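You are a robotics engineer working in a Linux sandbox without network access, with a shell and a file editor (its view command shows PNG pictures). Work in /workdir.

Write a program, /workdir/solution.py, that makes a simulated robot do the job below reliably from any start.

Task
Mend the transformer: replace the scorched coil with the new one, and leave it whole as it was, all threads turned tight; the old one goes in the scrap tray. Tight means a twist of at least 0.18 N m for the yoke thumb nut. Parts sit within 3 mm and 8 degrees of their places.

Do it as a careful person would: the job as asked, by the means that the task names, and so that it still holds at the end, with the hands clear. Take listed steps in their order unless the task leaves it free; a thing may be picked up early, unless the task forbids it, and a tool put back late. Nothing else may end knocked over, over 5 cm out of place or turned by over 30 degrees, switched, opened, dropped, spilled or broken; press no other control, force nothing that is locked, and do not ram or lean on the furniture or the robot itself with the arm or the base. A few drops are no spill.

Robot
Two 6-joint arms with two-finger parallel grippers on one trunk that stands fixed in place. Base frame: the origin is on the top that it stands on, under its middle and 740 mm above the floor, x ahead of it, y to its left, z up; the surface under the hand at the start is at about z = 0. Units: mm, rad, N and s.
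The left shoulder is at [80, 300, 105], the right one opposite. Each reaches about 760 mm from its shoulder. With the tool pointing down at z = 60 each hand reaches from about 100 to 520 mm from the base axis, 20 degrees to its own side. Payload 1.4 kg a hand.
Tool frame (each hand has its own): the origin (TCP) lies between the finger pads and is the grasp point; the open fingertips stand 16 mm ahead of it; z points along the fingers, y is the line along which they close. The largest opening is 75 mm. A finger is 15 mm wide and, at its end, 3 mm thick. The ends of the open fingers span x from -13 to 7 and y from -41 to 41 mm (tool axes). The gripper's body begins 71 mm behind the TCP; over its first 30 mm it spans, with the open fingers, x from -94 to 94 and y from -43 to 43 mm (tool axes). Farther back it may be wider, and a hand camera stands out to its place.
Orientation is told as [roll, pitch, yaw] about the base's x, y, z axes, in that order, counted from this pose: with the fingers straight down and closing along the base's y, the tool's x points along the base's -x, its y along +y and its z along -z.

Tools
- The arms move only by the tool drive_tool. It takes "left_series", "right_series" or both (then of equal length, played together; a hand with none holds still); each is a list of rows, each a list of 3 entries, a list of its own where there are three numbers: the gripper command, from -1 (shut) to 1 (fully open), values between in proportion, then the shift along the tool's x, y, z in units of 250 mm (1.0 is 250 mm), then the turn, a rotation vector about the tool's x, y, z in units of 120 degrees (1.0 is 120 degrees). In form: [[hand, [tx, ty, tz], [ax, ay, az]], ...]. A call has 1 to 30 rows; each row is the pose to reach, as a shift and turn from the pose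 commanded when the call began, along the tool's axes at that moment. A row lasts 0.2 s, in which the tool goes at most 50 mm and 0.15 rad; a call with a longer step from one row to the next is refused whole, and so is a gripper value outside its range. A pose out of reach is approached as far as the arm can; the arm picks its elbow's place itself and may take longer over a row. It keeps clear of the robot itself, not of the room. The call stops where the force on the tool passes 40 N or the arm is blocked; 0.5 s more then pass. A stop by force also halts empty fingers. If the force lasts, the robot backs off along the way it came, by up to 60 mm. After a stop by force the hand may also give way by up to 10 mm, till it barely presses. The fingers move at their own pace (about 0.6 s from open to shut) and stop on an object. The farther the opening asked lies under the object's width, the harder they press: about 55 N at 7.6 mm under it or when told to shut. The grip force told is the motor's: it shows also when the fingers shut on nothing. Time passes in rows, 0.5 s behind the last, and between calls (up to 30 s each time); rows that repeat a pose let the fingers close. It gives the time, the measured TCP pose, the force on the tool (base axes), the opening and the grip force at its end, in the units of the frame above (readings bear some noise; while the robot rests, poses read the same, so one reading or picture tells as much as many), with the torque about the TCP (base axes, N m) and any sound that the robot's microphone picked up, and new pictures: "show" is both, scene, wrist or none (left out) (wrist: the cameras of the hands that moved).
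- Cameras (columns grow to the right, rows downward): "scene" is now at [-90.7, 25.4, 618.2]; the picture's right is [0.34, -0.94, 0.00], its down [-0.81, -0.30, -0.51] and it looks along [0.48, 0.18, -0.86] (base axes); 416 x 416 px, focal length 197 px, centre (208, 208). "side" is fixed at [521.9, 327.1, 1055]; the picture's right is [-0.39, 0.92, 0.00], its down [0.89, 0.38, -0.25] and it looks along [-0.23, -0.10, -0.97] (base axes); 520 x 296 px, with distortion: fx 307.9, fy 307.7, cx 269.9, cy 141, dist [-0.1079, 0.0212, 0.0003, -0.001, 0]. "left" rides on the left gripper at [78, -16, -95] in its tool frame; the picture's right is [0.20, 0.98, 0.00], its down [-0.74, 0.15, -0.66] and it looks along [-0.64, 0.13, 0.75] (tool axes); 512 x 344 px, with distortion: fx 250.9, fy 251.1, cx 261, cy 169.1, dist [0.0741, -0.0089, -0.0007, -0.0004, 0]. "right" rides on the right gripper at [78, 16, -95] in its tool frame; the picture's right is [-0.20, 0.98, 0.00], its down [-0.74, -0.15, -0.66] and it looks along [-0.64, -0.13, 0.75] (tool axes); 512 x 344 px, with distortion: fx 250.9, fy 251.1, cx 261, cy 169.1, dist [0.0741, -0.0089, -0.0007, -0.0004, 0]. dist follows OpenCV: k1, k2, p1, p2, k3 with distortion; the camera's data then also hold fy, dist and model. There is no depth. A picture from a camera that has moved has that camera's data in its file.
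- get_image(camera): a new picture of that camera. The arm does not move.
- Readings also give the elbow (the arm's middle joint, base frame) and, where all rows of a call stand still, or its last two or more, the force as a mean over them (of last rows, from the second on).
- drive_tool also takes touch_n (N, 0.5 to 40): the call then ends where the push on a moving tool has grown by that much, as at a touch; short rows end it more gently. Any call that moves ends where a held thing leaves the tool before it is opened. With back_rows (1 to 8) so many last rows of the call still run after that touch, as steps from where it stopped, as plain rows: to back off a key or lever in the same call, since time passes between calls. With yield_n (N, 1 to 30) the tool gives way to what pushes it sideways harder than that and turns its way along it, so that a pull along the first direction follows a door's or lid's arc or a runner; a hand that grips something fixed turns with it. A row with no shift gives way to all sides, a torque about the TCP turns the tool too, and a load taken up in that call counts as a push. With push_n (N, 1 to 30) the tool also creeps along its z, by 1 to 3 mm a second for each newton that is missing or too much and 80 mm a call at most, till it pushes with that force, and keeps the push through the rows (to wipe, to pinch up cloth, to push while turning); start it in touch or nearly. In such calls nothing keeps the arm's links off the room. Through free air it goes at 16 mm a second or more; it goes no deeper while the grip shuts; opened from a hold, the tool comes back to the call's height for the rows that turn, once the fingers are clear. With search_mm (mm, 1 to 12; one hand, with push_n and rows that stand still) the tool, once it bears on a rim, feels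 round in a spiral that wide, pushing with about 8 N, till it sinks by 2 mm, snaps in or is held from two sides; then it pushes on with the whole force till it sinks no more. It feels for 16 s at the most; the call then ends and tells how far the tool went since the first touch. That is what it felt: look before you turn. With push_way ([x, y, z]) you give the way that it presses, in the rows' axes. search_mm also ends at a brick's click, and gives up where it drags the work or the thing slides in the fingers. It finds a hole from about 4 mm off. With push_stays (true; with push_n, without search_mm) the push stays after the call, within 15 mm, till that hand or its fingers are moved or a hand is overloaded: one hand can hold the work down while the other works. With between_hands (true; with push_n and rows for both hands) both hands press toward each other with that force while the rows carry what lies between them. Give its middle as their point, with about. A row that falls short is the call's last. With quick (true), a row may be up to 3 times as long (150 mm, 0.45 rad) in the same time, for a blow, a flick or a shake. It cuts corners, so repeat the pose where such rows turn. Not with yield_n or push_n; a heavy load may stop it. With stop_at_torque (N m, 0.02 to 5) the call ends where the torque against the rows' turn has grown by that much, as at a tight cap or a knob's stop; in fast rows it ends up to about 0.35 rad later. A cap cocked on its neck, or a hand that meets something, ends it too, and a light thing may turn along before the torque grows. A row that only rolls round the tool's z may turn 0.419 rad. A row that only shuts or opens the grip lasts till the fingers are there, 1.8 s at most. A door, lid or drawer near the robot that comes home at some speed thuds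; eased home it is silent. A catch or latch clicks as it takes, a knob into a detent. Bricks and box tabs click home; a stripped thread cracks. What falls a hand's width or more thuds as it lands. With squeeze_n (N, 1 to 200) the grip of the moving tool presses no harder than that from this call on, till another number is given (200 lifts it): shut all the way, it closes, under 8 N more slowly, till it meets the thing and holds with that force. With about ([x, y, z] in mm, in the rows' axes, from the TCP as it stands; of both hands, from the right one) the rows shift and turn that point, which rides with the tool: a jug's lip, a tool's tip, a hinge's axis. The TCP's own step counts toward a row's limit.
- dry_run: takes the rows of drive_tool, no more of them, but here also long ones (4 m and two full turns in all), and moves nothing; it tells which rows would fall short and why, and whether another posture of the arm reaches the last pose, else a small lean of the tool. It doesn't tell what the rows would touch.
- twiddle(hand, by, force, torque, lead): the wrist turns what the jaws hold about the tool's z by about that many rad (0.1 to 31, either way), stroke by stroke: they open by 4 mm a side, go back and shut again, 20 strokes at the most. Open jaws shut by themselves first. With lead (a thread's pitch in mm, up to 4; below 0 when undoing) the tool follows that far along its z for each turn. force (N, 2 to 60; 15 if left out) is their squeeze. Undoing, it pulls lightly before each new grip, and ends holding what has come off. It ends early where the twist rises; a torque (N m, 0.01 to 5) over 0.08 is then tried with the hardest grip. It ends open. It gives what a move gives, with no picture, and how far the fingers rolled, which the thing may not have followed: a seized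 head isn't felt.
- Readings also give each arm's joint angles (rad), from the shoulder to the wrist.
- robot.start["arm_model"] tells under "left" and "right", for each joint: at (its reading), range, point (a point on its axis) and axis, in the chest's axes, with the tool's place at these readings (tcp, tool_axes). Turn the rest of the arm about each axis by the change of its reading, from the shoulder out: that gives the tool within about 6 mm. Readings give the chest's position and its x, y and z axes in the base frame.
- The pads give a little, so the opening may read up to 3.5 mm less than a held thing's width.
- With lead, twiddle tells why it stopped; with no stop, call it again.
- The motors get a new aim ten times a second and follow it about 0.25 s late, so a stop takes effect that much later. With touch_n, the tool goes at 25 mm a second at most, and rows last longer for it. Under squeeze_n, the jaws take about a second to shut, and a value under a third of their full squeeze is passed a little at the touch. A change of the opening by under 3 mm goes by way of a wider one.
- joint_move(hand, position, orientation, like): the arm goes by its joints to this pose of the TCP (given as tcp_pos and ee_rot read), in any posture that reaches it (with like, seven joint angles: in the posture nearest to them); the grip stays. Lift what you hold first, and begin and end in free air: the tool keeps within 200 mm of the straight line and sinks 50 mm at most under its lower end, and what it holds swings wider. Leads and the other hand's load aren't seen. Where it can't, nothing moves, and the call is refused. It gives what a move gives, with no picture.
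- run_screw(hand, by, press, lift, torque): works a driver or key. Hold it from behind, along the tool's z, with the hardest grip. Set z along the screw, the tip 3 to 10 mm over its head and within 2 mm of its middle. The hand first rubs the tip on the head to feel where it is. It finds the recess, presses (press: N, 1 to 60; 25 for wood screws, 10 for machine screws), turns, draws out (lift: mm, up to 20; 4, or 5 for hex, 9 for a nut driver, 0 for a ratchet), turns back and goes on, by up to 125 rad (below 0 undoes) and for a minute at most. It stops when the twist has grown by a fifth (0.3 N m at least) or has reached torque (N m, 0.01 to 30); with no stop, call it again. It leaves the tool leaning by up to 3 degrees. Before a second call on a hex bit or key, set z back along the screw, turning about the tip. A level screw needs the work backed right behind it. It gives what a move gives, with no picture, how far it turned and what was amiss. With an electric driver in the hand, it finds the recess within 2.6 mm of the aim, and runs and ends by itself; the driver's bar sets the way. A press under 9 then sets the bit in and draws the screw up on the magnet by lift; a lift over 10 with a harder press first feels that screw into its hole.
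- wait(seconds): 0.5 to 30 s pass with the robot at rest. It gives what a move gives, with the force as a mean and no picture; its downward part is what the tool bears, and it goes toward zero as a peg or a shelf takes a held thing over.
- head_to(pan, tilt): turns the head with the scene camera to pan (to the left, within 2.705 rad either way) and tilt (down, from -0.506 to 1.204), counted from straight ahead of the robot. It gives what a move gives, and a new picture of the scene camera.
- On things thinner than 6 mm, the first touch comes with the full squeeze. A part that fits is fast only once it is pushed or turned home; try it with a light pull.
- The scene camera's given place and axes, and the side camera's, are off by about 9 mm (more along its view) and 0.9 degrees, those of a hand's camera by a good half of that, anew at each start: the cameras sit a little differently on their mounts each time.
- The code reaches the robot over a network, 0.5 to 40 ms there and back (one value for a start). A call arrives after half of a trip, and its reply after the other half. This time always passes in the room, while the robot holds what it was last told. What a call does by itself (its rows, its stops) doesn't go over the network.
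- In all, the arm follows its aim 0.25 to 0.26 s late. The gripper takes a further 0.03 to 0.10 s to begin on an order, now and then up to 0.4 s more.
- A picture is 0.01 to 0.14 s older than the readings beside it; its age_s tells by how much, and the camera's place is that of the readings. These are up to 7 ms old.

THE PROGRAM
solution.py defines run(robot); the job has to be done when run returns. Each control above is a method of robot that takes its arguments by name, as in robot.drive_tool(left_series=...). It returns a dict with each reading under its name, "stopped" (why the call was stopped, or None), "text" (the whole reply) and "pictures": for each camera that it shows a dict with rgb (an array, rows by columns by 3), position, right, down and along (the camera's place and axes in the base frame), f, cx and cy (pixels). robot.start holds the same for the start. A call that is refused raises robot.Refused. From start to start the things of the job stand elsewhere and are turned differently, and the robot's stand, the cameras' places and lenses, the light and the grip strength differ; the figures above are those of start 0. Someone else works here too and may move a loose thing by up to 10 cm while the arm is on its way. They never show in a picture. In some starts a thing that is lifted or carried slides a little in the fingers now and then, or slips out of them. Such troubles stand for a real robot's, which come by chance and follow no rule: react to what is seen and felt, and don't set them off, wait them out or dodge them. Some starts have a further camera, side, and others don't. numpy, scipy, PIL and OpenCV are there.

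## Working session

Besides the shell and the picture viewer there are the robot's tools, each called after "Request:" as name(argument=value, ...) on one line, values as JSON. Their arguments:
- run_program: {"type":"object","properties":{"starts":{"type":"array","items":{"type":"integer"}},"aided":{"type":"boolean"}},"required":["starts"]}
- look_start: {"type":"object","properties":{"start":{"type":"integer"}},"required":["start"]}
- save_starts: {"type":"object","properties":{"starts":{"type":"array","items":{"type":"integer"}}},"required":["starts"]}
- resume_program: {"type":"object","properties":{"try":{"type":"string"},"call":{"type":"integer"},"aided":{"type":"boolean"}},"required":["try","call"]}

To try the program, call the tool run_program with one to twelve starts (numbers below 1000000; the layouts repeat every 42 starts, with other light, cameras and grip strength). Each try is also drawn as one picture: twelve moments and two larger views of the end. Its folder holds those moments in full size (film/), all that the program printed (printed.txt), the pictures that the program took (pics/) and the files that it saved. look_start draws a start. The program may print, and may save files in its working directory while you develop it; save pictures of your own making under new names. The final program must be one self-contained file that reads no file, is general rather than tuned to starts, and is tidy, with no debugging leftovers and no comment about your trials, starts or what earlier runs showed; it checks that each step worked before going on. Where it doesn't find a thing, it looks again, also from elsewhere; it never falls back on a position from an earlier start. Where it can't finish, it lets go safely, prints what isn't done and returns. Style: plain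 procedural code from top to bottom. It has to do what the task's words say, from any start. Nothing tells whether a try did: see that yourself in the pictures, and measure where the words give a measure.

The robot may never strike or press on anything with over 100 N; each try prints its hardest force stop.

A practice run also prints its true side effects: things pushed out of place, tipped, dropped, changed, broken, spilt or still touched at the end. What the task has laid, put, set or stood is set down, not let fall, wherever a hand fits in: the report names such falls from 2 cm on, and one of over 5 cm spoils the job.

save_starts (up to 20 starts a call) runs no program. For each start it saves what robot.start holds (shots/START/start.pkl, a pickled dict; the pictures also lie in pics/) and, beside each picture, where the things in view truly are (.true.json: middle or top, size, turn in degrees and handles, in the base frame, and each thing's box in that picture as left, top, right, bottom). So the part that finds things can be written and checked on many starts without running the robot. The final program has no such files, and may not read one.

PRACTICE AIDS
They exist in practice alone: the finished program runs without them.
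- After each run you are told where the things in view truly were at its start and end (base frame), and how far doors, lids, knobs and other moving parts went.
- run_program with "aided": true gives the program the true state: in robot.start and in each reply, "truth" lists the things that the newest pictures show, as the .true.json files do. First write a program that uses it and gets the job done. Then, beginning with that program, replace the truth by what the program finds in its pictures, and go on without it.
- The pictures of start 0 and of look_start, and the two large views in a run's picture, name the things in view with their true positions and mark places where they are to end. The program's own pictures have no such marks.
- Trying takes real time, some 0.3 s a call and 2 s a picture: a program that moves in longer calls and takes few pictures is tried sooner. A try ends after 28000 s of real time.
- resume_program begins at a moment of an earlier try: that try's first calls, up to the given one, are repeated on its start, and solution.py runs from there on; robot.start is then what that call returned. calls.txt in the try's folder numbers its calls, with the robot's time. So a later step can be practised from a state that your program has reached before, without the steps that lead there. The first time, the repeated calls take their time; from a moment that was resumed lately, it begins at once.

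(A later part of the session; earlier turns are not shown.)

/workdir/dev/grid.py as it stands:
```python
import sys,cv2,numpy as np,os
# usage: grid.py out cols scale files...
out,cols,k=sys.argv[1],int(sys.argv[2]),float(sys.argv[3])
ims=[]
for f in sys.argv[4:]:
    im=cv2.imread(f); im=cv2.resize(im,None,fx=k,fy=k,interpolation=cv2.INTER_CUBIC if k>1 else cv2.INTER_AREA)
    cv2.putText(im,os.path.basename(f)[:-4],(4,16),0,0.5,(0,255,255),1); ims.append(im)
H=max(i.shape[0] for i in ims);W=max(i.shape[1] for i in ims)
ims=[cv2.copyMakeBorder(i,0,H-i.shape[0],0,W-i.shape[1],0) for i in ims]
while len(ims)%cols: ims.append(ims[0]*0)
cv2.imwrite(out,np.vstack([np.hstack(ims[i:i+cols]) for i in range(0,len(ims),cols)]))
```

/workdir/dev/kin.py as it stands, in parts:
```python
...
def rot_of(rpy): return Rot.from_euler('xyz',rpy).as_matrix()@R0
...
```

```bash
cd /workdir; sed 's/ rot \[[^]]*\]//; s/ T \[.*//' runs/006_start0/printed.txt | head -54; python3 dev/grid.py dev/m.png 4 0.95 $(ls runs/006_start0/pics/*_left.png | tail -n +2)
```

```text
1 go t 1.5 p [339.8 296.3 196.5] dp [-0.2  0.3 -3.5] dq(mrad) [-2.  1. 14. -8. -1. -3.] F [2.3, 0.5, 1.6]
2 fing t 3.2 p [339.8 296.3 196.5] dp [-0.2  0.3 -3.5] dq(mrad) [-2.  1. 14. -8.  1. -3.] F [1.7, 0.1, 1.4]
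3 fing t 5.4 p [339.6 295.9 196.6] dp [-0.4 -0.1 -3.4] dq(mrad) [ 2.  0. 14. -8.  1. -3.] F [3.1, 0.5, 1.2]
4 fing t 7.3 p [339.3 296.1 196.7] dp [-0.7  0.1 -3.3] dq(mrad) [ 0.  0. 14. -7.  1. -3.] F [-0.4, 1.2, 0.2]
5 fing t 9.2 p [339.8 296.2 196.7] dp [-0.2  0.2 -3.3] dq(mrad) [ -2.   0.  14. -10.  -1.  -3.] F [1.5, 0.2, 0.7]
6 go t 10.8 p [339.6 296.2 196.7] dp [-0.4  0.2 -3.3] dq(mrad) [ -2.   0.  14. -10.  -1.  -3.] F [-0.6, -0.1, -0.2]
7 view t 13.1 p [233.1 128.1 214.6] dp [ 0.1  1.1 -0.4] dq(mrad) [-5. -9. 11. -8. -5. -9.] F [-1.9, 1.0, -2.2]
8 view t 14.4 p [200.7 159.7 216. ] dp [ 3.1 -2.7  1. ] dq(mrad) [-3.  9. -8. -7. -4. -7.] F [2.1, 1.3, 0.9]
9 view t 15.7 p [178.1 181.6 171.2] dp [ 1.7 -2.   1.2] dq(mrad) [ -1.  11. -11.  -0.  -4.  -5.] F [0.9, -0.9, 1.3]
10 view t 17.1 p [170.2 190.7 161.6] dp [0.8 0.1 1.6] dq(mrad) [ -7.   7. -10.   5.  -4.  -5.] F [1.9, -1.2, 1.7]
11 view t 19.2 p [163.7 113.8 198. ] dp [ 1.4  0.9 -2. ] dq(mrad) [ -4.  -4.  12. -11.   3.  -7.] F [-0.5, 2.7, -1.3]
12 view t 20.7 p [169.8 104.6 173.1] dp [ 0.4 -1.2  3.1] dq(mrad) [-1. -3. -8.  1. -4. -6.] F [1.0, -2.0, 2.6]
13 view t 22.6 p [176.1  74.2 169.1] dp [-0.3  3.8 -0.9] dq(mrad) [ -8.  -3.   8.   5.  -3. -11.] F [-0.9, 0.4, -1.5]
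14 view t 24.6 p [243.3  58.7 169. ] dp [-3.8  2.4 -1. ] dq(mrad) [  1. -12.  14.   2.  -1. -11.] F [-2.8, 1.3, -1.1]
15 view t 27.5 p [252.8 106.  170.6] dp [-1.4  0.2  0.6] dq(mrad) [ 3. -4.  1.  3. -1.  1.] F [-2.2, 1.1, -2.7]
16 view t 29.8 p [288.8 126.2 171.1] dp [-0.8 -0.8  1.1] dq(mrad) [ 2. -2. -2.  2. -2.  5.] F [-2.8, 2.6, -2.7]
17 view t 32.3 p [290.  155.9 169.9] dp [ 0.4  0.6 -0.1] dq(mrad) [-4.  5. -4.  3. -4.  3.] F [2.1, -1.5, 1.2]
18 view t 34.5 p [289.7 126.5 169.1] dp [ 0.1 -0.5 -0.9] dq(mrad) [-1.  2. -0. -2. -4.  5.] F [1.8, -0.2, 1.3]
19 view t 37.2 p [256.1 188.8 189.9] dp [ 1.9 -1.8 -0.1] dq(mrad) [ 1.  7. -5. -3. -1. -6.] F [1.4, -1.3, 1.4]
20 view t 39.3 p [234.5 129.9 214.4] dp [ 1.5  2.9 -0.6] dq(mrad) [-10.  -8.  11.  -6.   2. -14.] F [-0.4, 1.8, -2.0]
21 view t 40.6 p [200.6 161.8 217.8] dp [ 3.  -0.6  2.8] dq(mrad) [ -7.   6. -13.  -1.   0. -12.] F [1.3, -0.6, 1.8]
22 view t 42.0 p [232.6 129.1 213.5] dp [-0.4  2.1 -1.5] dq(mrad) [-5. -8. 15. -4. -2. -5.] F [-1.3, 1.7, -2.2]
23 step1 t 42.9 p [232.9 128.9 212.7] dp [-0.8  2.6 -2.3] dq(mrad) [-5. -6. 18. -3. -2. -7.] F [-1.4, 1.5, -2.7]
24 step2 t 43.8 p [233.1 128.5 212.8] dp [-1.3  2.9 -2.2] dq(mrad) [-5. -9. 19. -3. -2. -5.] F [-1.4, 1.1, -2.1]
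25 step3 t 44.7 p [234.9 127.1 213.8] dp [-0.2  2.2 -1.2] dq(mrad) [-5. -6. 12. -3. -2. -7.] F [-0.9, 1.8, -1.9]
26 step4 t 45.6 p [235.9 125.8 214.2] dp [ 0.1  1.6 -0.8] dq(mrad) [-5. -5.  8. -2. -2. -5.] F [-0.9, 1.3, -2.3]
27 step6 t 46.5 p [237.  124.2 214.5] dp [-0.2  1.4 -0.5] dq(mrad) [-3. -5.  7. -2. -2. -5.] F [-1.3, 1.6, -1.7]
28 step8 t 47.5 p [238.5 123.6 213.9] dp [-0.2  2.3 -1.1] dq(mrad) [-5. -5.  9. -1. -2. -5.] F [-1.3, 1.9, -2.2]
29 step7 t 48.4 p [238.3 123.4 214. ] dp [ 0.4  1.3 -1. ] dq(mrad) [-5. -2.  6. -1. -2. -5.] F [-0.9, 2.0, -0.6]
30 step6 t 49.3 p [238.3 123.5 214. ] dp [ 1.1  0.7 -1. ] dq(mrad) [-5.  2.  3. -2. -2. -5.] F [-1.1, 0.8, -0.8]
31 step5 t 50.2 p [238.3 123.5 214. ] dp [ 1.8  0.  -1. ] dq(mrad) [-5.  5. -1. -2. -2. -5.] F [-0.4, 0.0, -1.2]
32 step4 t 51.1 p [238.1 123.4 214.1] dp [ 2.3 -0.8 -0.9] dq(mrad) [-3.  9. -4. -2. -2. -5.] F [0.0, -0.7, 0.2]
33 step2 t 52.0 p [237.4 123.8 214.7] dp [ 3.  -1.8 -0.3] dq(mrad) [-3. 10. -9. -3. -2. -5.] F [2.0, -1.4, 1.8]
34 step0 t 53.0 p [235.9 125.4 214.8] dp [ 2.9 -1.6 -0.2] dq(mrad) [-3. 10. -6. -4. -2. -5.] F [1.0, -2.0, 2.1]
35 step-2 t 53.9 p [234.5 126.7 215.5] dp [ 2.9 -1.7  0.5] dq(mrad) [ -3.  10. -10.  -3.  -2.  -5.] F [0.7, -0.8, 1.8]
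36 step-4 t 54.8 p [233.2 128.8 215.4] dp [ 3.  -1.   0.4] dq(mrad) [-5.  8. -7. -4. -2. -5.] F [0.9, -0.6, 2.9]
37 step0 t 55.7 p [233.1 128.5 215.4] dp [0.1 1.5 0.4] dq(mrad) [-5. -6.  6. -2. -2. -5.] F [-0.8, 0.7, -1.2]
38 step1 t 56.6 p [233.7 128.8 215. ] dp [-0.   1.1  0. ] dq(mrad) [-3. -4.  6. -2. -1. -1.] F [-2.0, 1.7, -2.3]
39 step2 t 57.5 p [233.9 128.9 214.9] dp [-0.5  0.5 -0.1] dq(mrad) [ 1. -4.  6. -2.  0.  3.] F [-1.1, 1.6, -2.1]
40 step3 t 58.5 p [234.6 129.4 214.9] dp [-0.5  0.3 -0.1] dq(mrad) [ 2. -3.  6. -2.  1.  3.] F [-1.5, 0.3, -1.5]
41 step4 t 59.4 p [235.2 130.2 214.8] dp [-0.6  0.4 -0.2] dq(mrad) [ 1. -3.  6. -2.  2.  4.] F [-1.3, 0.0, -1.4]
42 step6 t 60.3 p [236.9 131.5 215.2] dp [-0.3  0.3  0.2] dq(mrad) [ 2. -3.  2. -1.  4.  5.] F [-2.0, 1.0, -1.9]
43 step8 t 61.2 p [238.  132.9 215.3] dp [-0.7  0.2  0.3] dq(mrad) [ 4. -3.  2. -1.  4.  8.] F [-2.6, 0.9, -1.5]
44 step7 t 62.1 p [237.8 132.7 215.3] dp [-0.1  0.8  0.3] dq(mrad) [ 0. -3.  2. -1.  3.  4.] F [-1.6, 0.3, -0.7]
45 step6 t 63.1 p [237.1 131.8 215.2] dp [-0.1  0.6  0.2] dq(mrad) [ 2. -3.  2. -1.  2.  1.] F [0.1, 1.3, -0.3]
46 step5 t 64.0 p [237.  131.9 215.3] dp [0.5 1.4 0.3] dq(mrad) [-2. -3.  2.  1.  1. -3.] F [-0.5, 0.5, -2.0]
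47 step4 t 64.9 p [235.7 130.6 215.3] dp [-0.1  0.8  0.3] dq(mrad) [ 1. -3.  2. -1.  0. -1.] F [-0.7, 2.2, -1.2]
48 step2 t 65.8 p [234.5 129.1 215.4] dp [0.1 0.7 0.4] dq(mrad) [-2. -2.  2. -1.  0. -4.] F [-0.2, 0.2, -1.1]
49 step0 t 66.7 p [233.8 128.3 215.3] dp [0.8 1.3 0.3] dq(mrad) [-7. -2.  2. -1. -2. -9.] F [1.0, 0.9, -0.2]
50 step-2 t 67.7 p [232.1 126.2 215.1] dp [0.5 0.6 0.1] dq(mrad) [-6. -1.  2. -1. -4. -8.] F [0.1, 1.6, -0.1]
51 step-4 t 68.6 p [230.6 125.  214.9] dp [ 0.4  0.8 -0.1] dq(mrad) [-6. -2.  2. -1. -6. -7.] F [0.2, -0.1, -0.1]
52 step0 t 69.5 p [231.8 126.2 214.9] dp [-1.2 -0.8 -0.1] dq(mrad) [ 6. -1.  2. -1. -2.  3.] F [-0.9, -1.2, 0.8]
53 step1 t 70.4 p [231.8 126.2 214.9] dp [-1.2 -0.8  0.9] dq(mrad) [ 4. -0. -4.  3. -2.  3.] F [0.0, -1.1, 1.5]
54 step2 t 71.3 p [231.9 126.2 214.9] dp [-1.1 -0.8  1.9] dq(mrad) [ 4.  1. -9.  7. -2.  3.] F [-0.4, -0.3, 1.2]
```

View /workdir/dev/m.png

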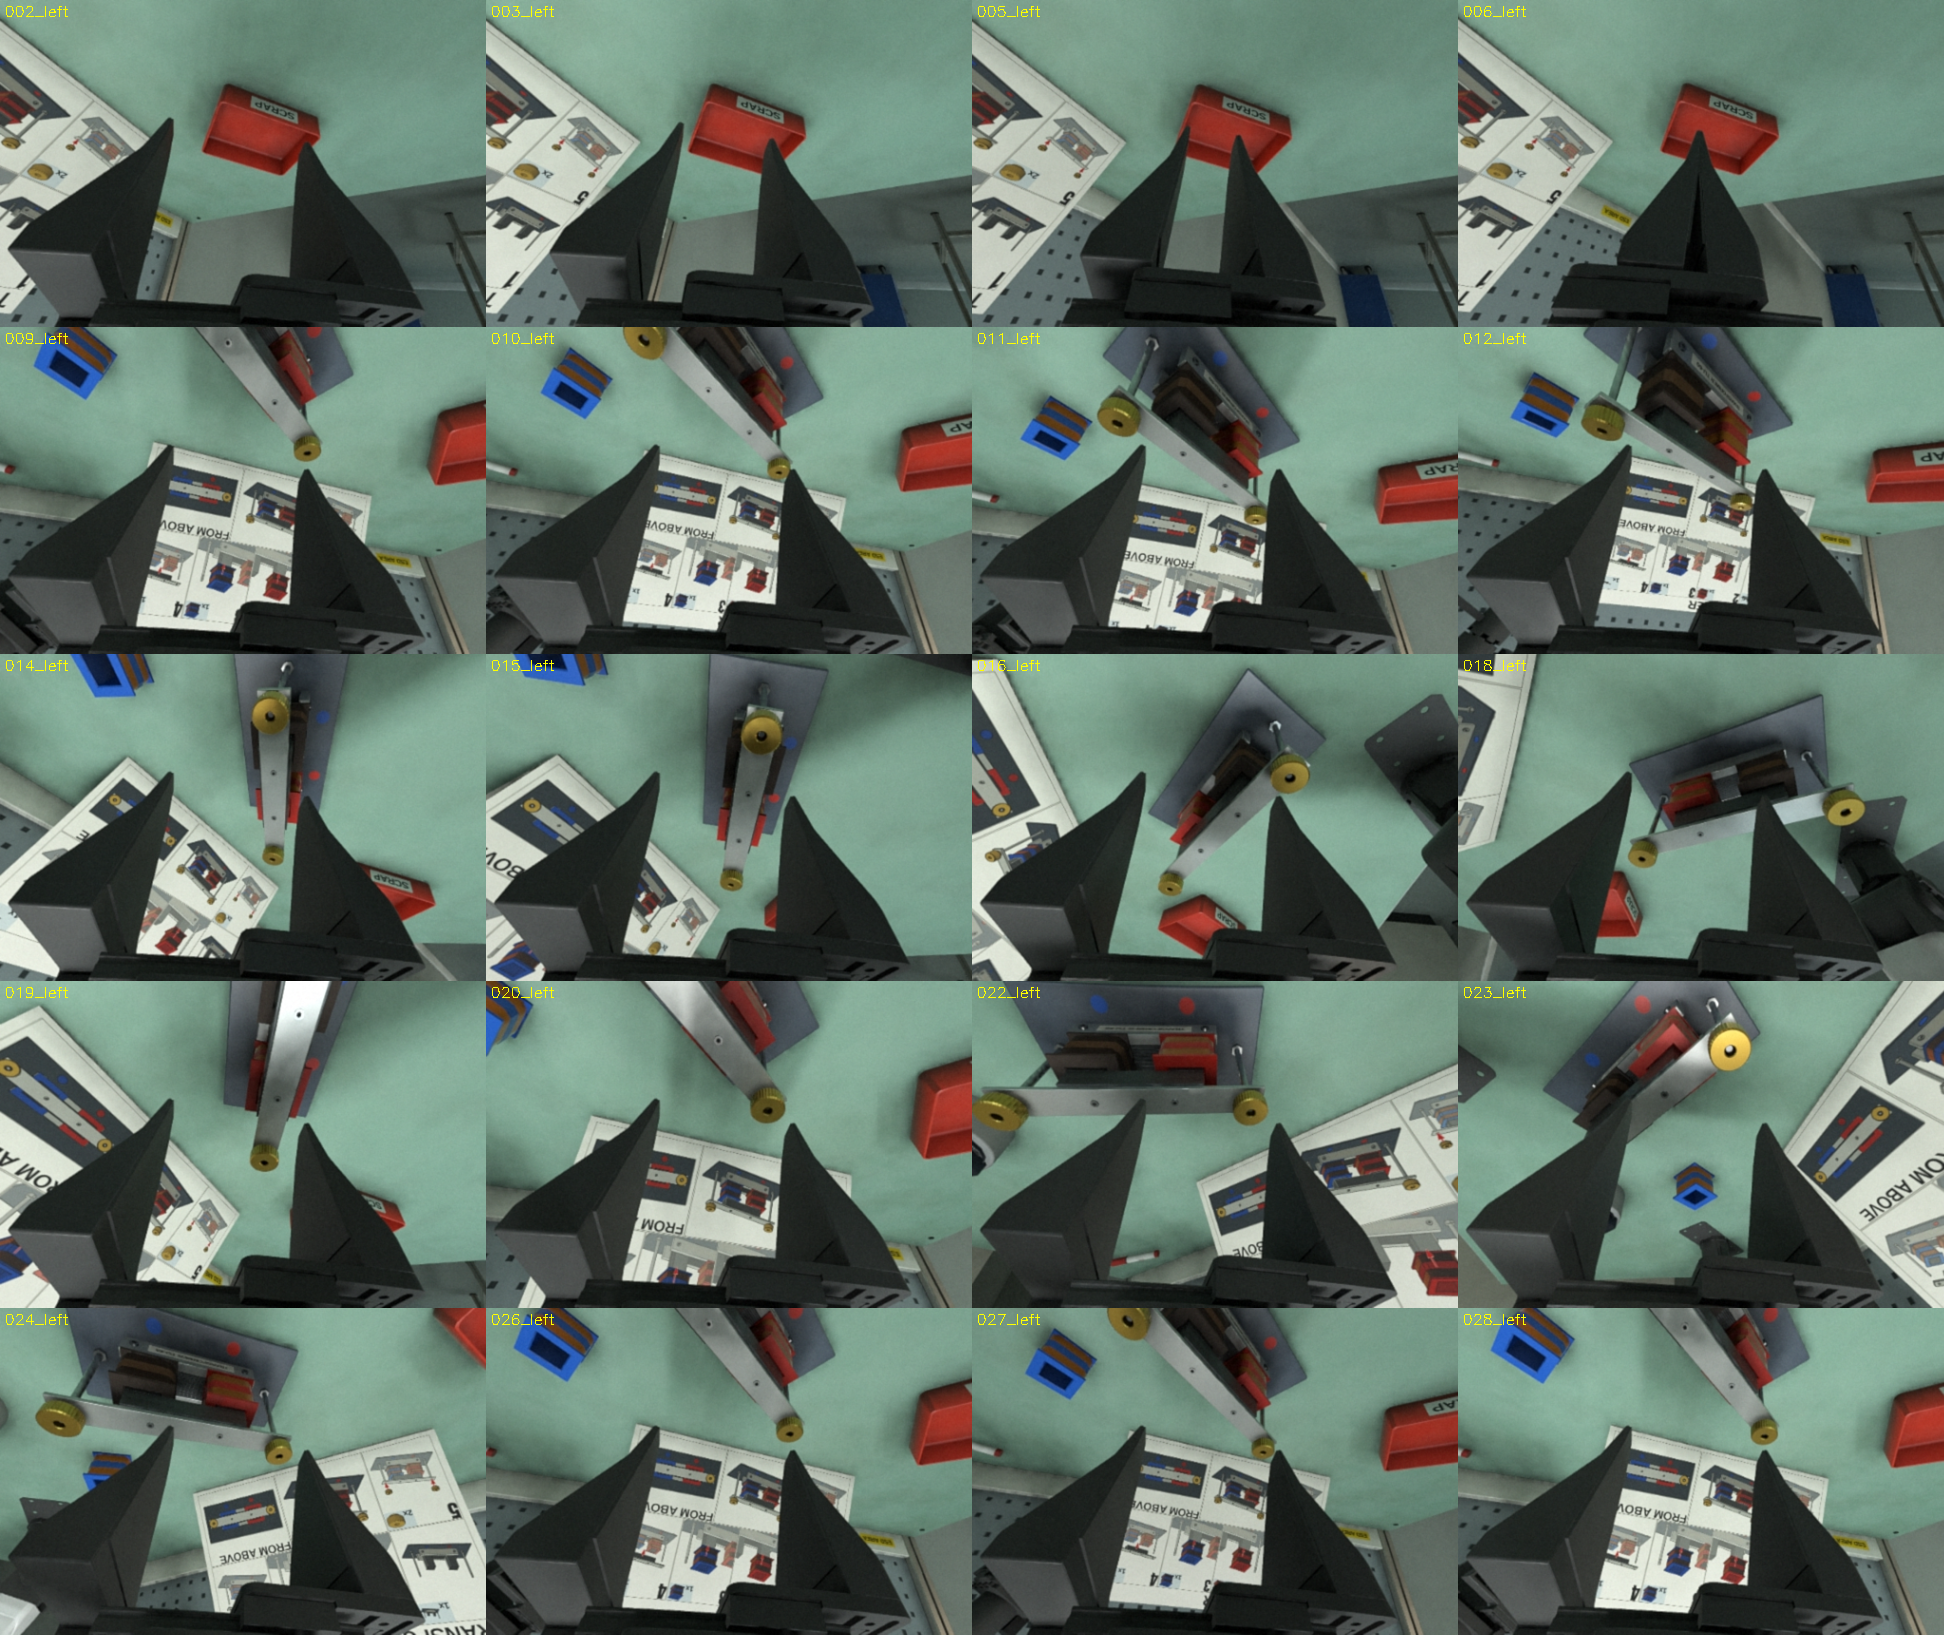

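```bash
cd /workdir && python3 - <<'E'
import cv2,numpy as np
o=[]
for f,(x,y,w,h) in (('022',(0,0,330,170)),('012',(110,0,330,170))):
    im=cv2.imread(f'runs/006_start0/pics/{f}_left.png')[y:y+h,x:x+w]
    im=(255*(im/255.)**0.6).astype(np.uint8)
    o.append(cv2.resize(im,None,fx=4.5,fy=4.5,interpolation=cv2.INTER_CUBIC))
cv2.imwrite('dev/m.png',np.vstack(o))
E
```

```text
(no output)
```

View /workdir/dev/m.png

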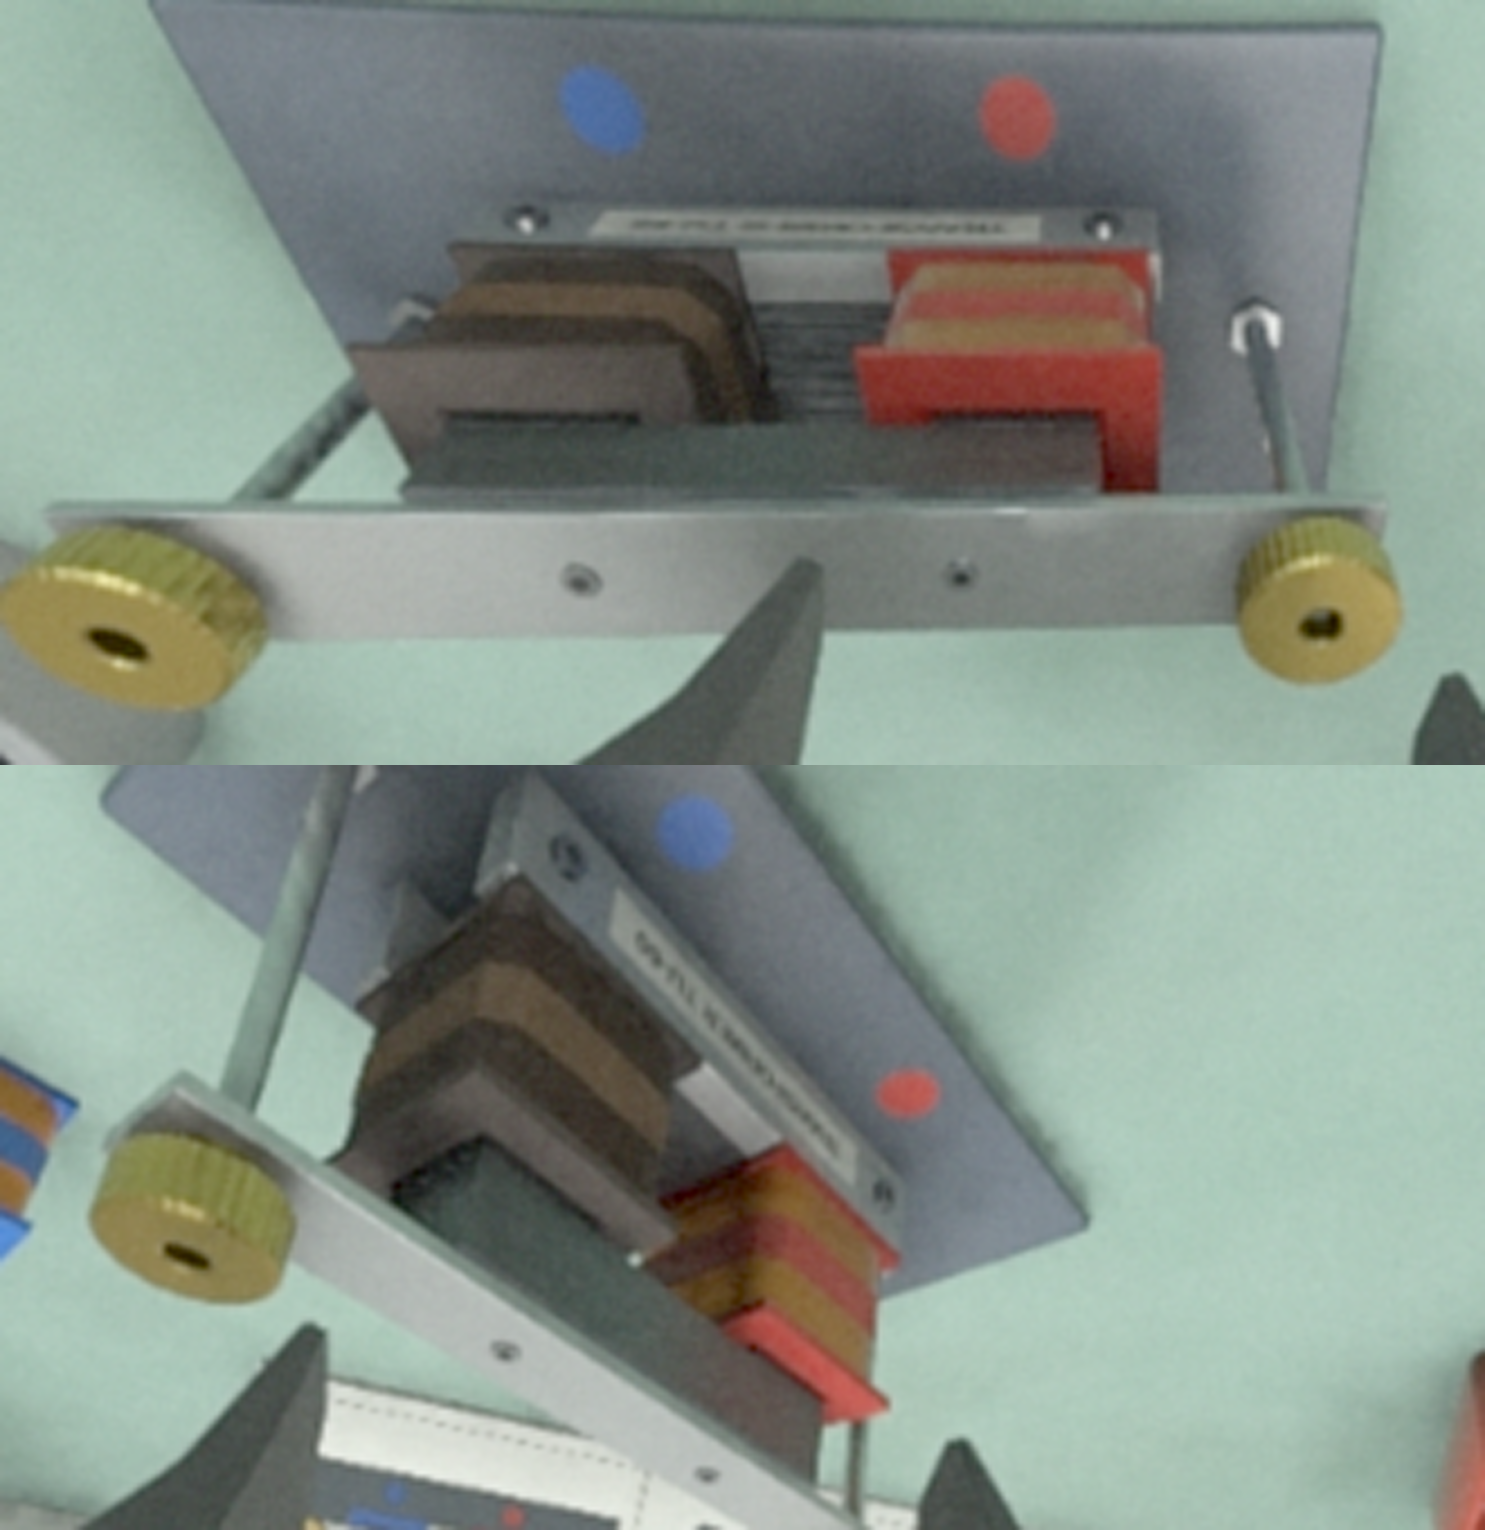

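```bash
cd /workdir && cat > dev/v0.py <<'E'
import numpy as np,cv2,pickle
from scipy.spatial.transform import Rotation as Rot
np.set_printoptions(precision=2,suppress=True,linewidth=200)
def T(R=np.eye(3),p=(0,0,0)):
    M=np.eye(4);M[:3,:3]=R;M[:3,3]=p;return M
def tw(v): return T(Rot.from_rotvec(v[3:]).as_matrix(),v[:3])
def untw(M): return np.r_[M[:3,3],Rot.from_matrix(M[:3,:3]).as_rotvec()]
def flat(x,y,yaw,z=0): return tw(np.array([x,y,z,0,0,yaw],float))
inv=np.linalg.inv
def ap(M,P): return P@M[:3,:3].T+M[:3,3]
def campose(c): return T(Rot.from_matrix(np.array([c['right'],c['down'],c['along']]).T).as_matrix(),c['position'])
def proj(c,P):
    z=np.maximum(P[...,2],1e-3);x=P[...,0]/z;y=P[...,1]/z
    k1,k2,p1,p2,k3=c.get('dist',np.zeros(5));r=np.minimum(x*x+y*y,3)
    s=1+r*(k1+r*(k2+r*k3))
    return np.stack([c['cx']+c['f']*(x*s+2*p1*x*y+p2*(r+2*x*x)),c['cy']+c.get('fy',c['f'])*(y*s+2*p2*x*y+p1*(r+2*y*y))],-1)
def ray(c,uv):
    K=np.array([[c['f'],0,c['cx']],[0,c.get('fy',c['f']),c['cy']],[0,0,1]])
    u=cv2.undistortPoints(np.array(uv,float).reshape(-1,1,2),K,np.array(c.get('dist',np.zeros(5)),float)).reshape(-1,2)
    return np.c_[u,np.ones(len(u))]
def box(x,y,hx,hy,z0,z1,m): return ('b',np.array([x,y,(z0+z1)/2]),np.array([hx,hy,(z1-z0)/2]),m)
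def cyl(x,y,r,z0,z1,m): return ('c',np.array([x,y,(z0+z1)/2]),np.array([r,r,(z1-z0)/2]),m)
def cast(S,eye,D):
    best=np.full(len(D),np.inf);who=np.full(len(D),-1);D=np.where(np.abs(D)<1e-9,1e-9,D)
    for i,(k,c,h,m) in enumerate(S):
        o=eye-c;a=(-h-o)/D;b=(h-o)/D;lo=np.minimum(a,b);hi=np.maximum(a,b)
        if k=='b': t0=lo.max(1);t1=hi.min(1)
        else:
            A=(D[:,:2]**2).sum(1);B=D[:,:2]@o[:2];d=B*B-A*(o[:2]@o[:2]-h[0]**2);s=np.sqrt(np.maximum(d,0))
            t0=np.maximum(lo[:,2],(-B-s)/A);t1=np.where(d>0,np.minimum(hi[:,2],(-B+s)/A),-1)
        ok=(t0<=t1)&(t0>0)&(t0<best);best[ok]=t0[ok];who[ok]=i
    return best,who
def edges(S,eye,step=2.5):
    P=[];D=[];I=[]
    for i,(k,c,h,m) in enumerate(S):
        if k=='b':
            for a in range(3):
                n=int(2*h[a]/step)
                if n<2: continue
                b,d=(a+1)%3,(a+2)%3
                for sb in(-1,1):
                    for sd in(-1,1):
                        p=np.tile(c,(n,1)).astype(float);p[:,a]+=((np.arange(n)+.5)/n*2-1)*h[a];p[:,b]+=sb*h[b];p[:,d]+=sd*h[d]
                        P.append(p);D.append(np.tile(np.eye(3)[a],(n,1)));I+=[i]*n
        else:
            n=max(12,int(2*np.pi*h[0]/step*1.5));a=np.arange(n)*2*np.pi/n
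            for s in((1,-1) if h[2]>.5 else (1,)):
                P.append(c+np.c_[h[0]*np.cos(a),h[0]*np.sin(a),np.full(n,s*h[2])]);D.append(np.c_[-np.sin(a),np.cos(a),0*a]);I+=[i]*n
            n=int(2*h[2]/step);o=eye-c;r=np.hypot(*o[:2])
            if n>=2 and r>h[0]*1.2:
                for s in(-1,1):
                    a=np.arctan2(o[1],o[0])+s*np.arccos(h[0]/r)
                    P.append(c+np.c_[np.full(n,h[0]*np.cos(a)),np.full(n,h[0]*np.sin(a)),((np.arange(n)+.5)/n*2-1)*h[2]]);D.append(np.tile([0,0,1.],(n,1)));I+=[i]*n
    P=np.vstack(P);D=np.vstack(D);I=np.array(I)
    t,_=cast(S,eye,P-eye)
    ok=t>1-0.3/np.linalg.norm(P-eye,axis=1)
    return P[ok],D[ok],I[ok]
def sample(im,uv): return cv2.remap(im,uv[...,0].astype(np.float32),uv[...,1].astype(np.float32),cv2.INTER_LINEAR,borderMode=cv2.BORDER_REPLICATE)
def draw(c,M,S,k=3,im=None,col=(0,255,255),gam=0.7):
    if im is None: im=cv2.resize((255*(c['rgb'][:,:,::-1]/255.)**gam).astype(np.uint8),None,fx=k,fy=k,interpolation=cv2.INTER_CUBIC)
    P,D,I=edges(S,inv(M)[:3,3],1.5);Q=ap(M,P);uv=(proj(c,Q[Q[:,2]>10])+.5)*k-.5
    for u in uv:
        if abs(u).max()<5000: cv2.circle(im,(int(round(u[0])),int(round(u[1]))),0 if k<3 else 1,col,-1)
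    return im
def coil(x,y,z,m): return [box(x,y,25,25,z,z+2,m),box(x,y,25,25,z+42,z+44,m)]
def trafo():
    S=[box(0,0,110,55,0,5,'plate'),box(0,0,100,12,99,103,'steel'),box(0,0,53,14,79,99,'dark')]
    for s in(-1,1): S+=[cyl(88*s,0,13,109,119,'brass'),cyl(88*s,0,3,5,114,'steel'),cyl(39*s,40,7,5,5.1,'red' if s<0 else 'blue')]
    return S+coil(39,0,33,'brown')+coil(-39,0,33,'red')
E
cat > dev/t2.py <<'E'
from v0 import *
L=pickle.load(open('runs/006_start0/log.pkl','rb'))
V=[l for l in L if l['tag']=='view']
W=flat(233,127,np.radians(-173))
o=[]
for i in (3,6,10,12):
    c=V[i]['r']['pictures']['left']
    o.append(draw(c,inv(campose(c))@W,trafo(),2)[:500])
cv2.imwrite('dev/m.png',np.vstack([np.hstack(o[:2]),np.hstack(o[2:])]))
E
python3 dev/t2.py
```

```text
(no output)
```

View /workdir/dev/m.png

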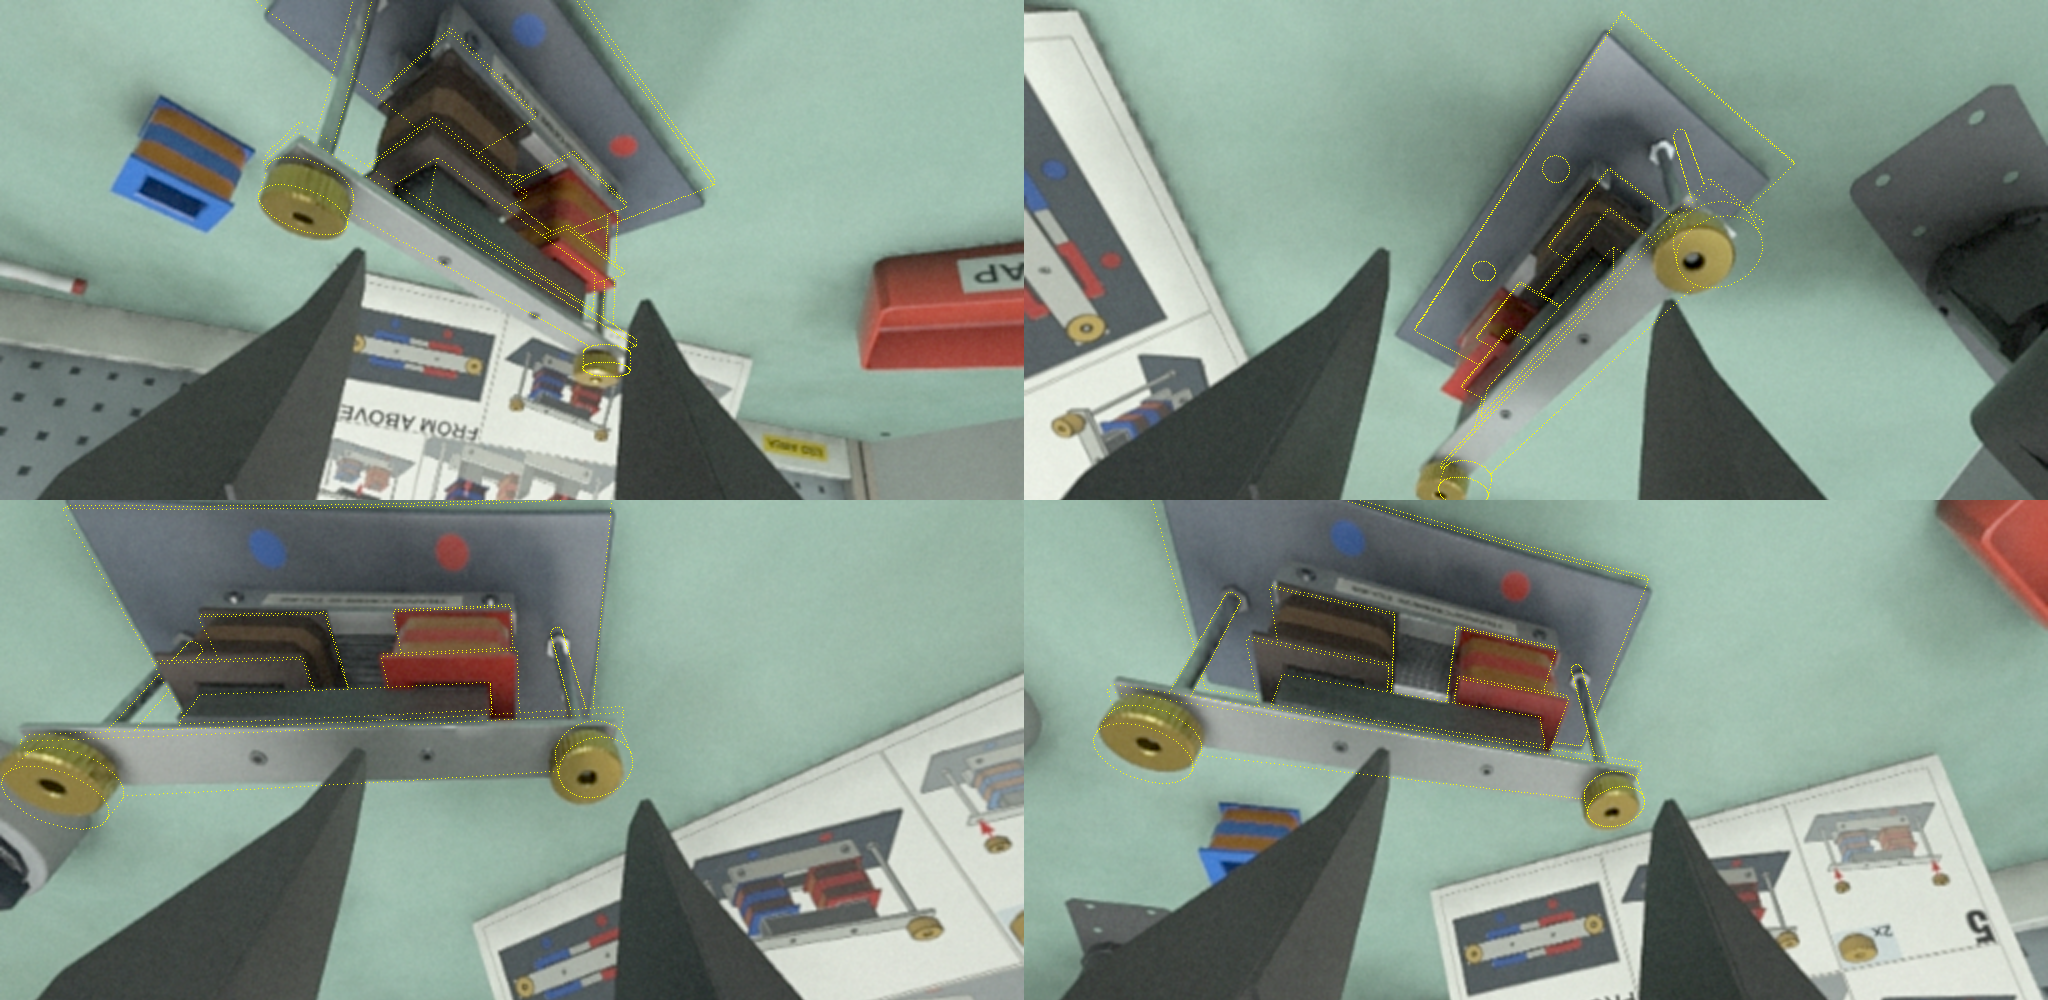

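```bash
cd /workdir && python3 - <<'E'
import cv2,numpy as np
o=[]
for f in ('002','005'):
    im=cv2.imread(f'runs/006_start0/pics/{f}_left.png')[110:,:470]
    im=(255*(im/255.)**0.55).astype(np.uint8)
    im=cv2.resize(im,None,fx=3.5,fy=3.5,interpolation=cv2.INTER_CUBIC)
    o.append(im)
cv2.imwrite('dev/m.png',np.vstack(o))
E
grep fing runs/006_start0/printed.txt | sed 's/.*gap/gap/'
```

```text
gap 74.9 0.1 []
gap 48.8 0.0 []
gap 26.1 0.0 []
gap 0.0 42.6 []
```

View /workdir/dev/m.png

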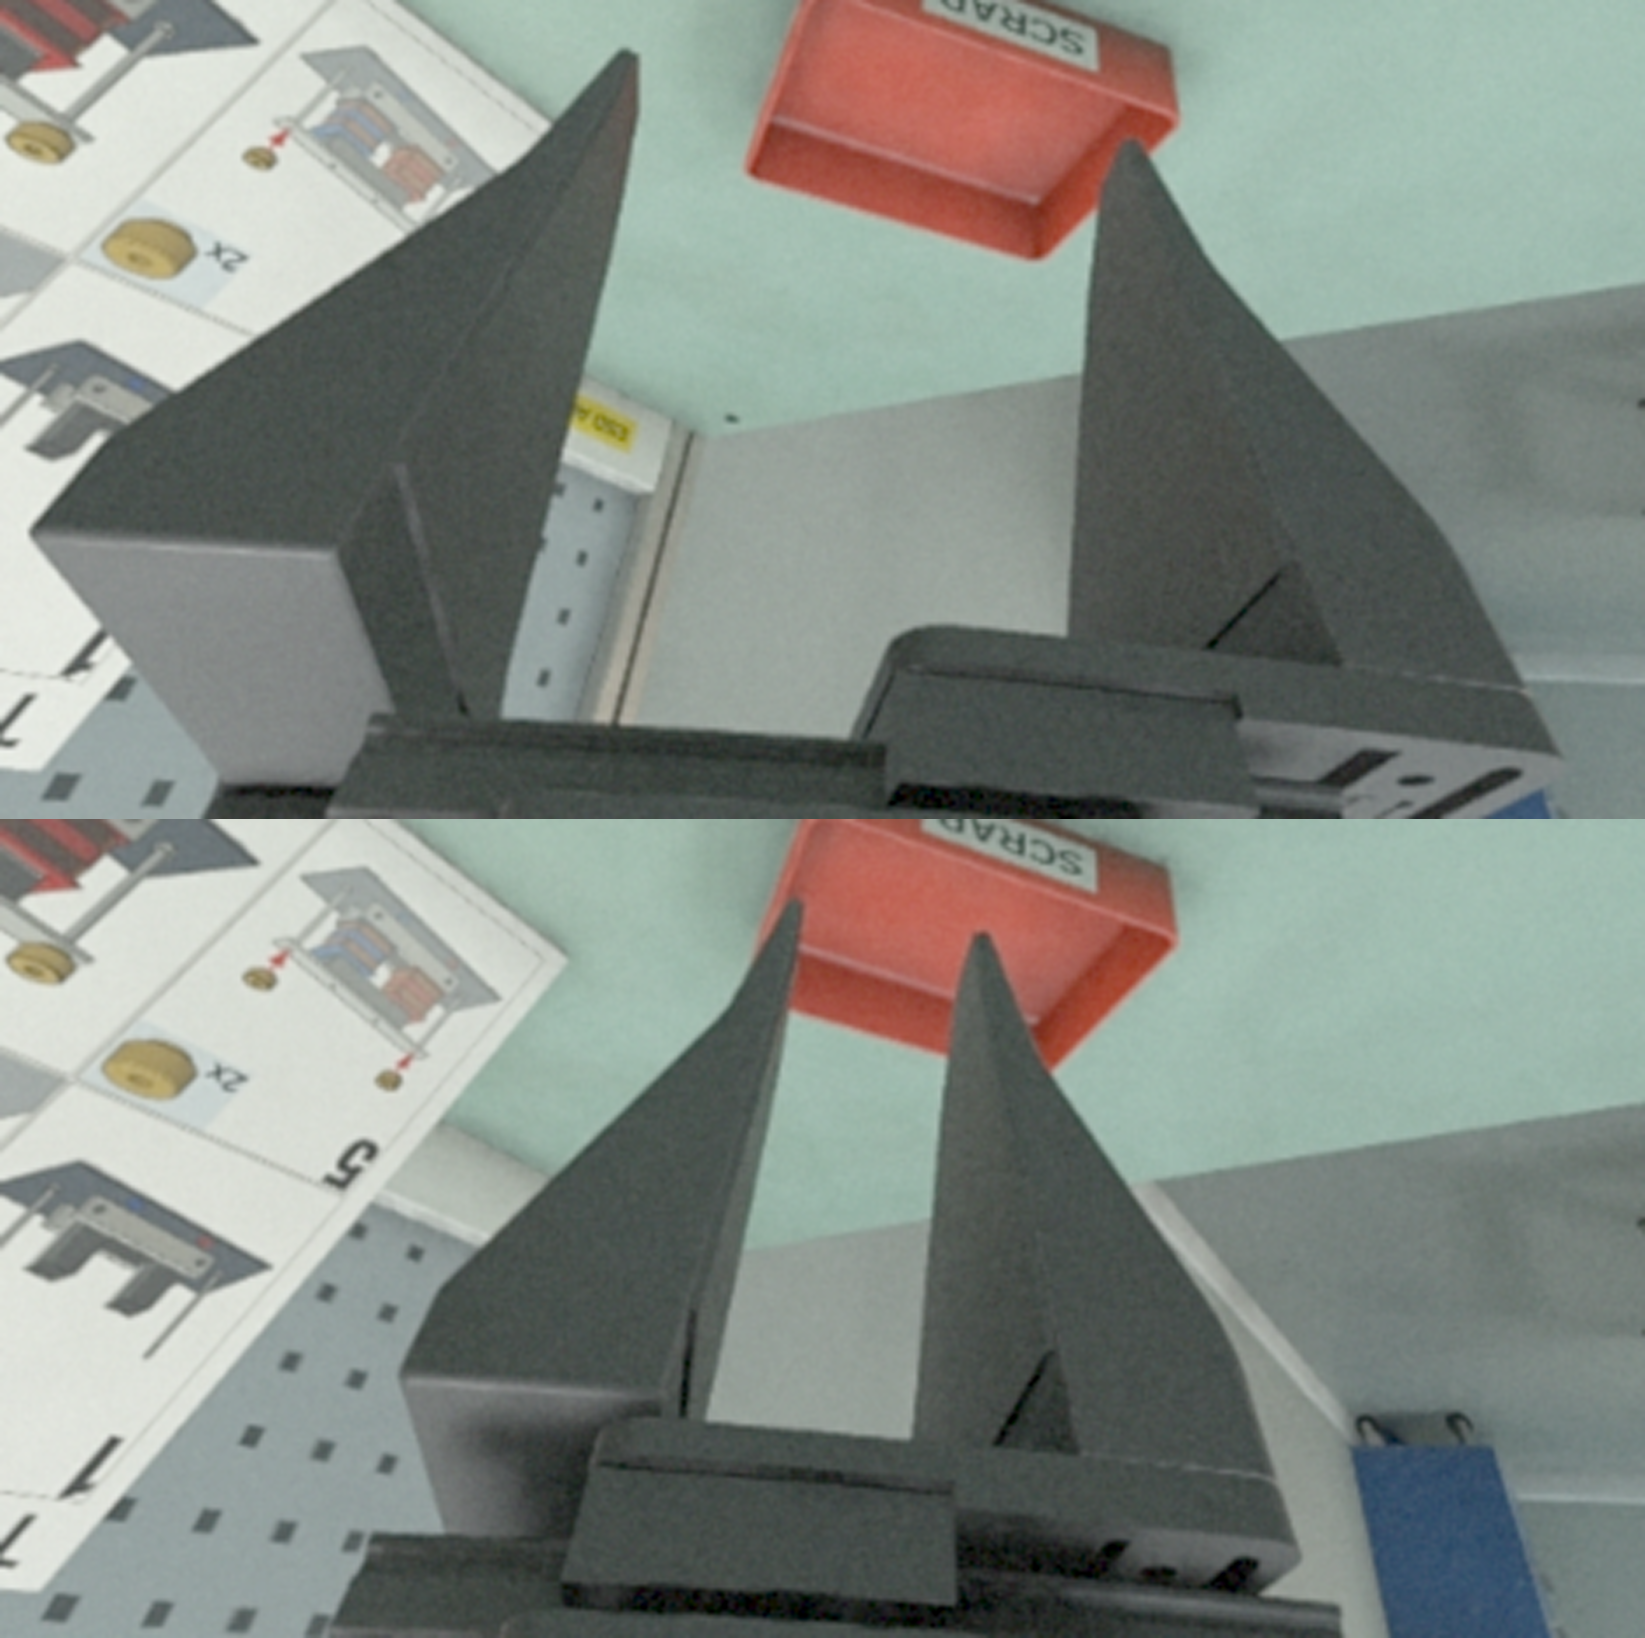

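```bash
cd /workdir && cat > dev/t3.py <<'E'
from v0 import *
from kin import rot_of
L=pickle.load(open('runs/006_start0/log.pkl','rb'))
F=[l for l in L if l['tag']=='fing']
for l in L[:9]:
  r=l['r']
  if 'left' in r['pictures']:
    c=r['pictures']['left']; H=T(rot_of(r['left_ee_rot']),r['left_tcp_pos']); E=inv(H)@campose(c); print(untw(E)*[1,1,1,1000,1000,1000])
print(E.round(4))
A={'tipo':((618,50),(790,81),-1),'tipi':((637,55),(802,83),-1),'kink':((515,168),(727,193),-1),'k2':((112,437),(440,473),-1),'base':((33,530),(402,559),-1),'basei':((335,550),(665,575),-1),
'Rtipi':((1122,141),(974,114),1),'Rtipo':((1138,143),(988,115),1),'Rfar':((1099,185),(957,166),1),'Rkink':((1215,268),(1040,236),1),'Rk2':((1450,548),(1228,513),1),'Rbase':((1525,690),(1275,659),1),'Rcar':((895,635),(600,605),1),'Rb2':((1560,755),(1300,740),1)}
for n,(a,b,s) in A.items():
    M=np.zeros((3,3));v=np.zeros(3)
    for uv,g in((a,74.9),(b,26.1)):
        d=E[:3,:3]@ray(c,[(np.array(uv)+.5)/3.5-.5+[0,110]])[0];d/=np.linalg.norm(d);o=E[:3,3]-[0,s*g/2,0]
        Q=np.eye(3)-np.outer(d,d);M+=Q;v+=Q@o
    print(n,np.linalg.solve(M,v))
# inner far silhouettes: intersect with the pad plane
for uv,g,s in [((638,95),74.9,-1),((620,210),74.9,-1),((560,460),74.9,-1),((500,715),74.9,-1),((1099,185),74.9,1),((1088,300),74.9,1),((1078,450),74.9,1),((1070,630),74.9,1)]:
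    d=E[:3,:3]@ray(c,[(np.array(uv)+.5)/3.5-.5+[0,110]])[0];o=E[:3,3]; print(uv,o+d*(s*g/2-o[1])/d[1])
E
python3 dev/t3.py
```

```text
[  78.48  -16.18  -96.04 -600.6  -487.   1303.54]
[  78.46  -15.99  -96.07 -599.96 -488.4  1303.52]
[  78.53  -16.09  -96.09 -598.8  -487.31 1303.5 ]
[  78.26  -16.08  -96.07 -599.08 -486.34 1303.25]
[  78.33  -16.92  -96.01 -597.97 -487.67 1304.62]
[  78.39  -16.93  -95.94 -598.82 -486.96 1303.79]
[  78.47  -16.76  -96.14 -599.25 -487.78 1303.56]
[[  0.2   -0.74  -0.64  78.47]
 [  0.98   0.15   0.13 -16.76]
 [  0.    -0.66   0.75 -96.14]
 [  0.     0.     0.     1.  ]]
tipo [ 5.25 -7.26 13.92]
tipi [ 2.46 -5.56 17.93]
kink [  5.29 -12.12 -13.62]
k2 [  3.4  -29.96 -52.17]
base [  4.39 -29.35 -60.4 ]
basei [  5.51  -9.34 -60.84]
Rtipi [ 2.64 -4.64 17.28]
Rtipo [ 4.12 -2.9  15.36]
Rfar [-7.74 -4.78 17.79]
Rkink [  4.76   2.19 -11.78]
Rk2 [  2.6   18.85 -47.6 ]
Rbase [  2.04  19.54 -61.1 ]
Rcar [  2.62 -40.16 -62.52]
Rb2 [  1.82  19.76 -66.8 ]
(638, 95) [ 12.55 -37.45  -5.88]
(620, 210) [  1.84 -37.45 -15.11]
(560, 460) [-12.33 -37.45 -40.67]
(500, 715) [-25.79 -37.45 -60.82]
(1099, 185) [-15.79  37.45  29.05]
(1088, 300) [-29.34  37.45  12.64]
(1078, 450) [-44.46  37.45  -8.56]
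(1070, 630) [-59.41  37.45 -32.03]
```

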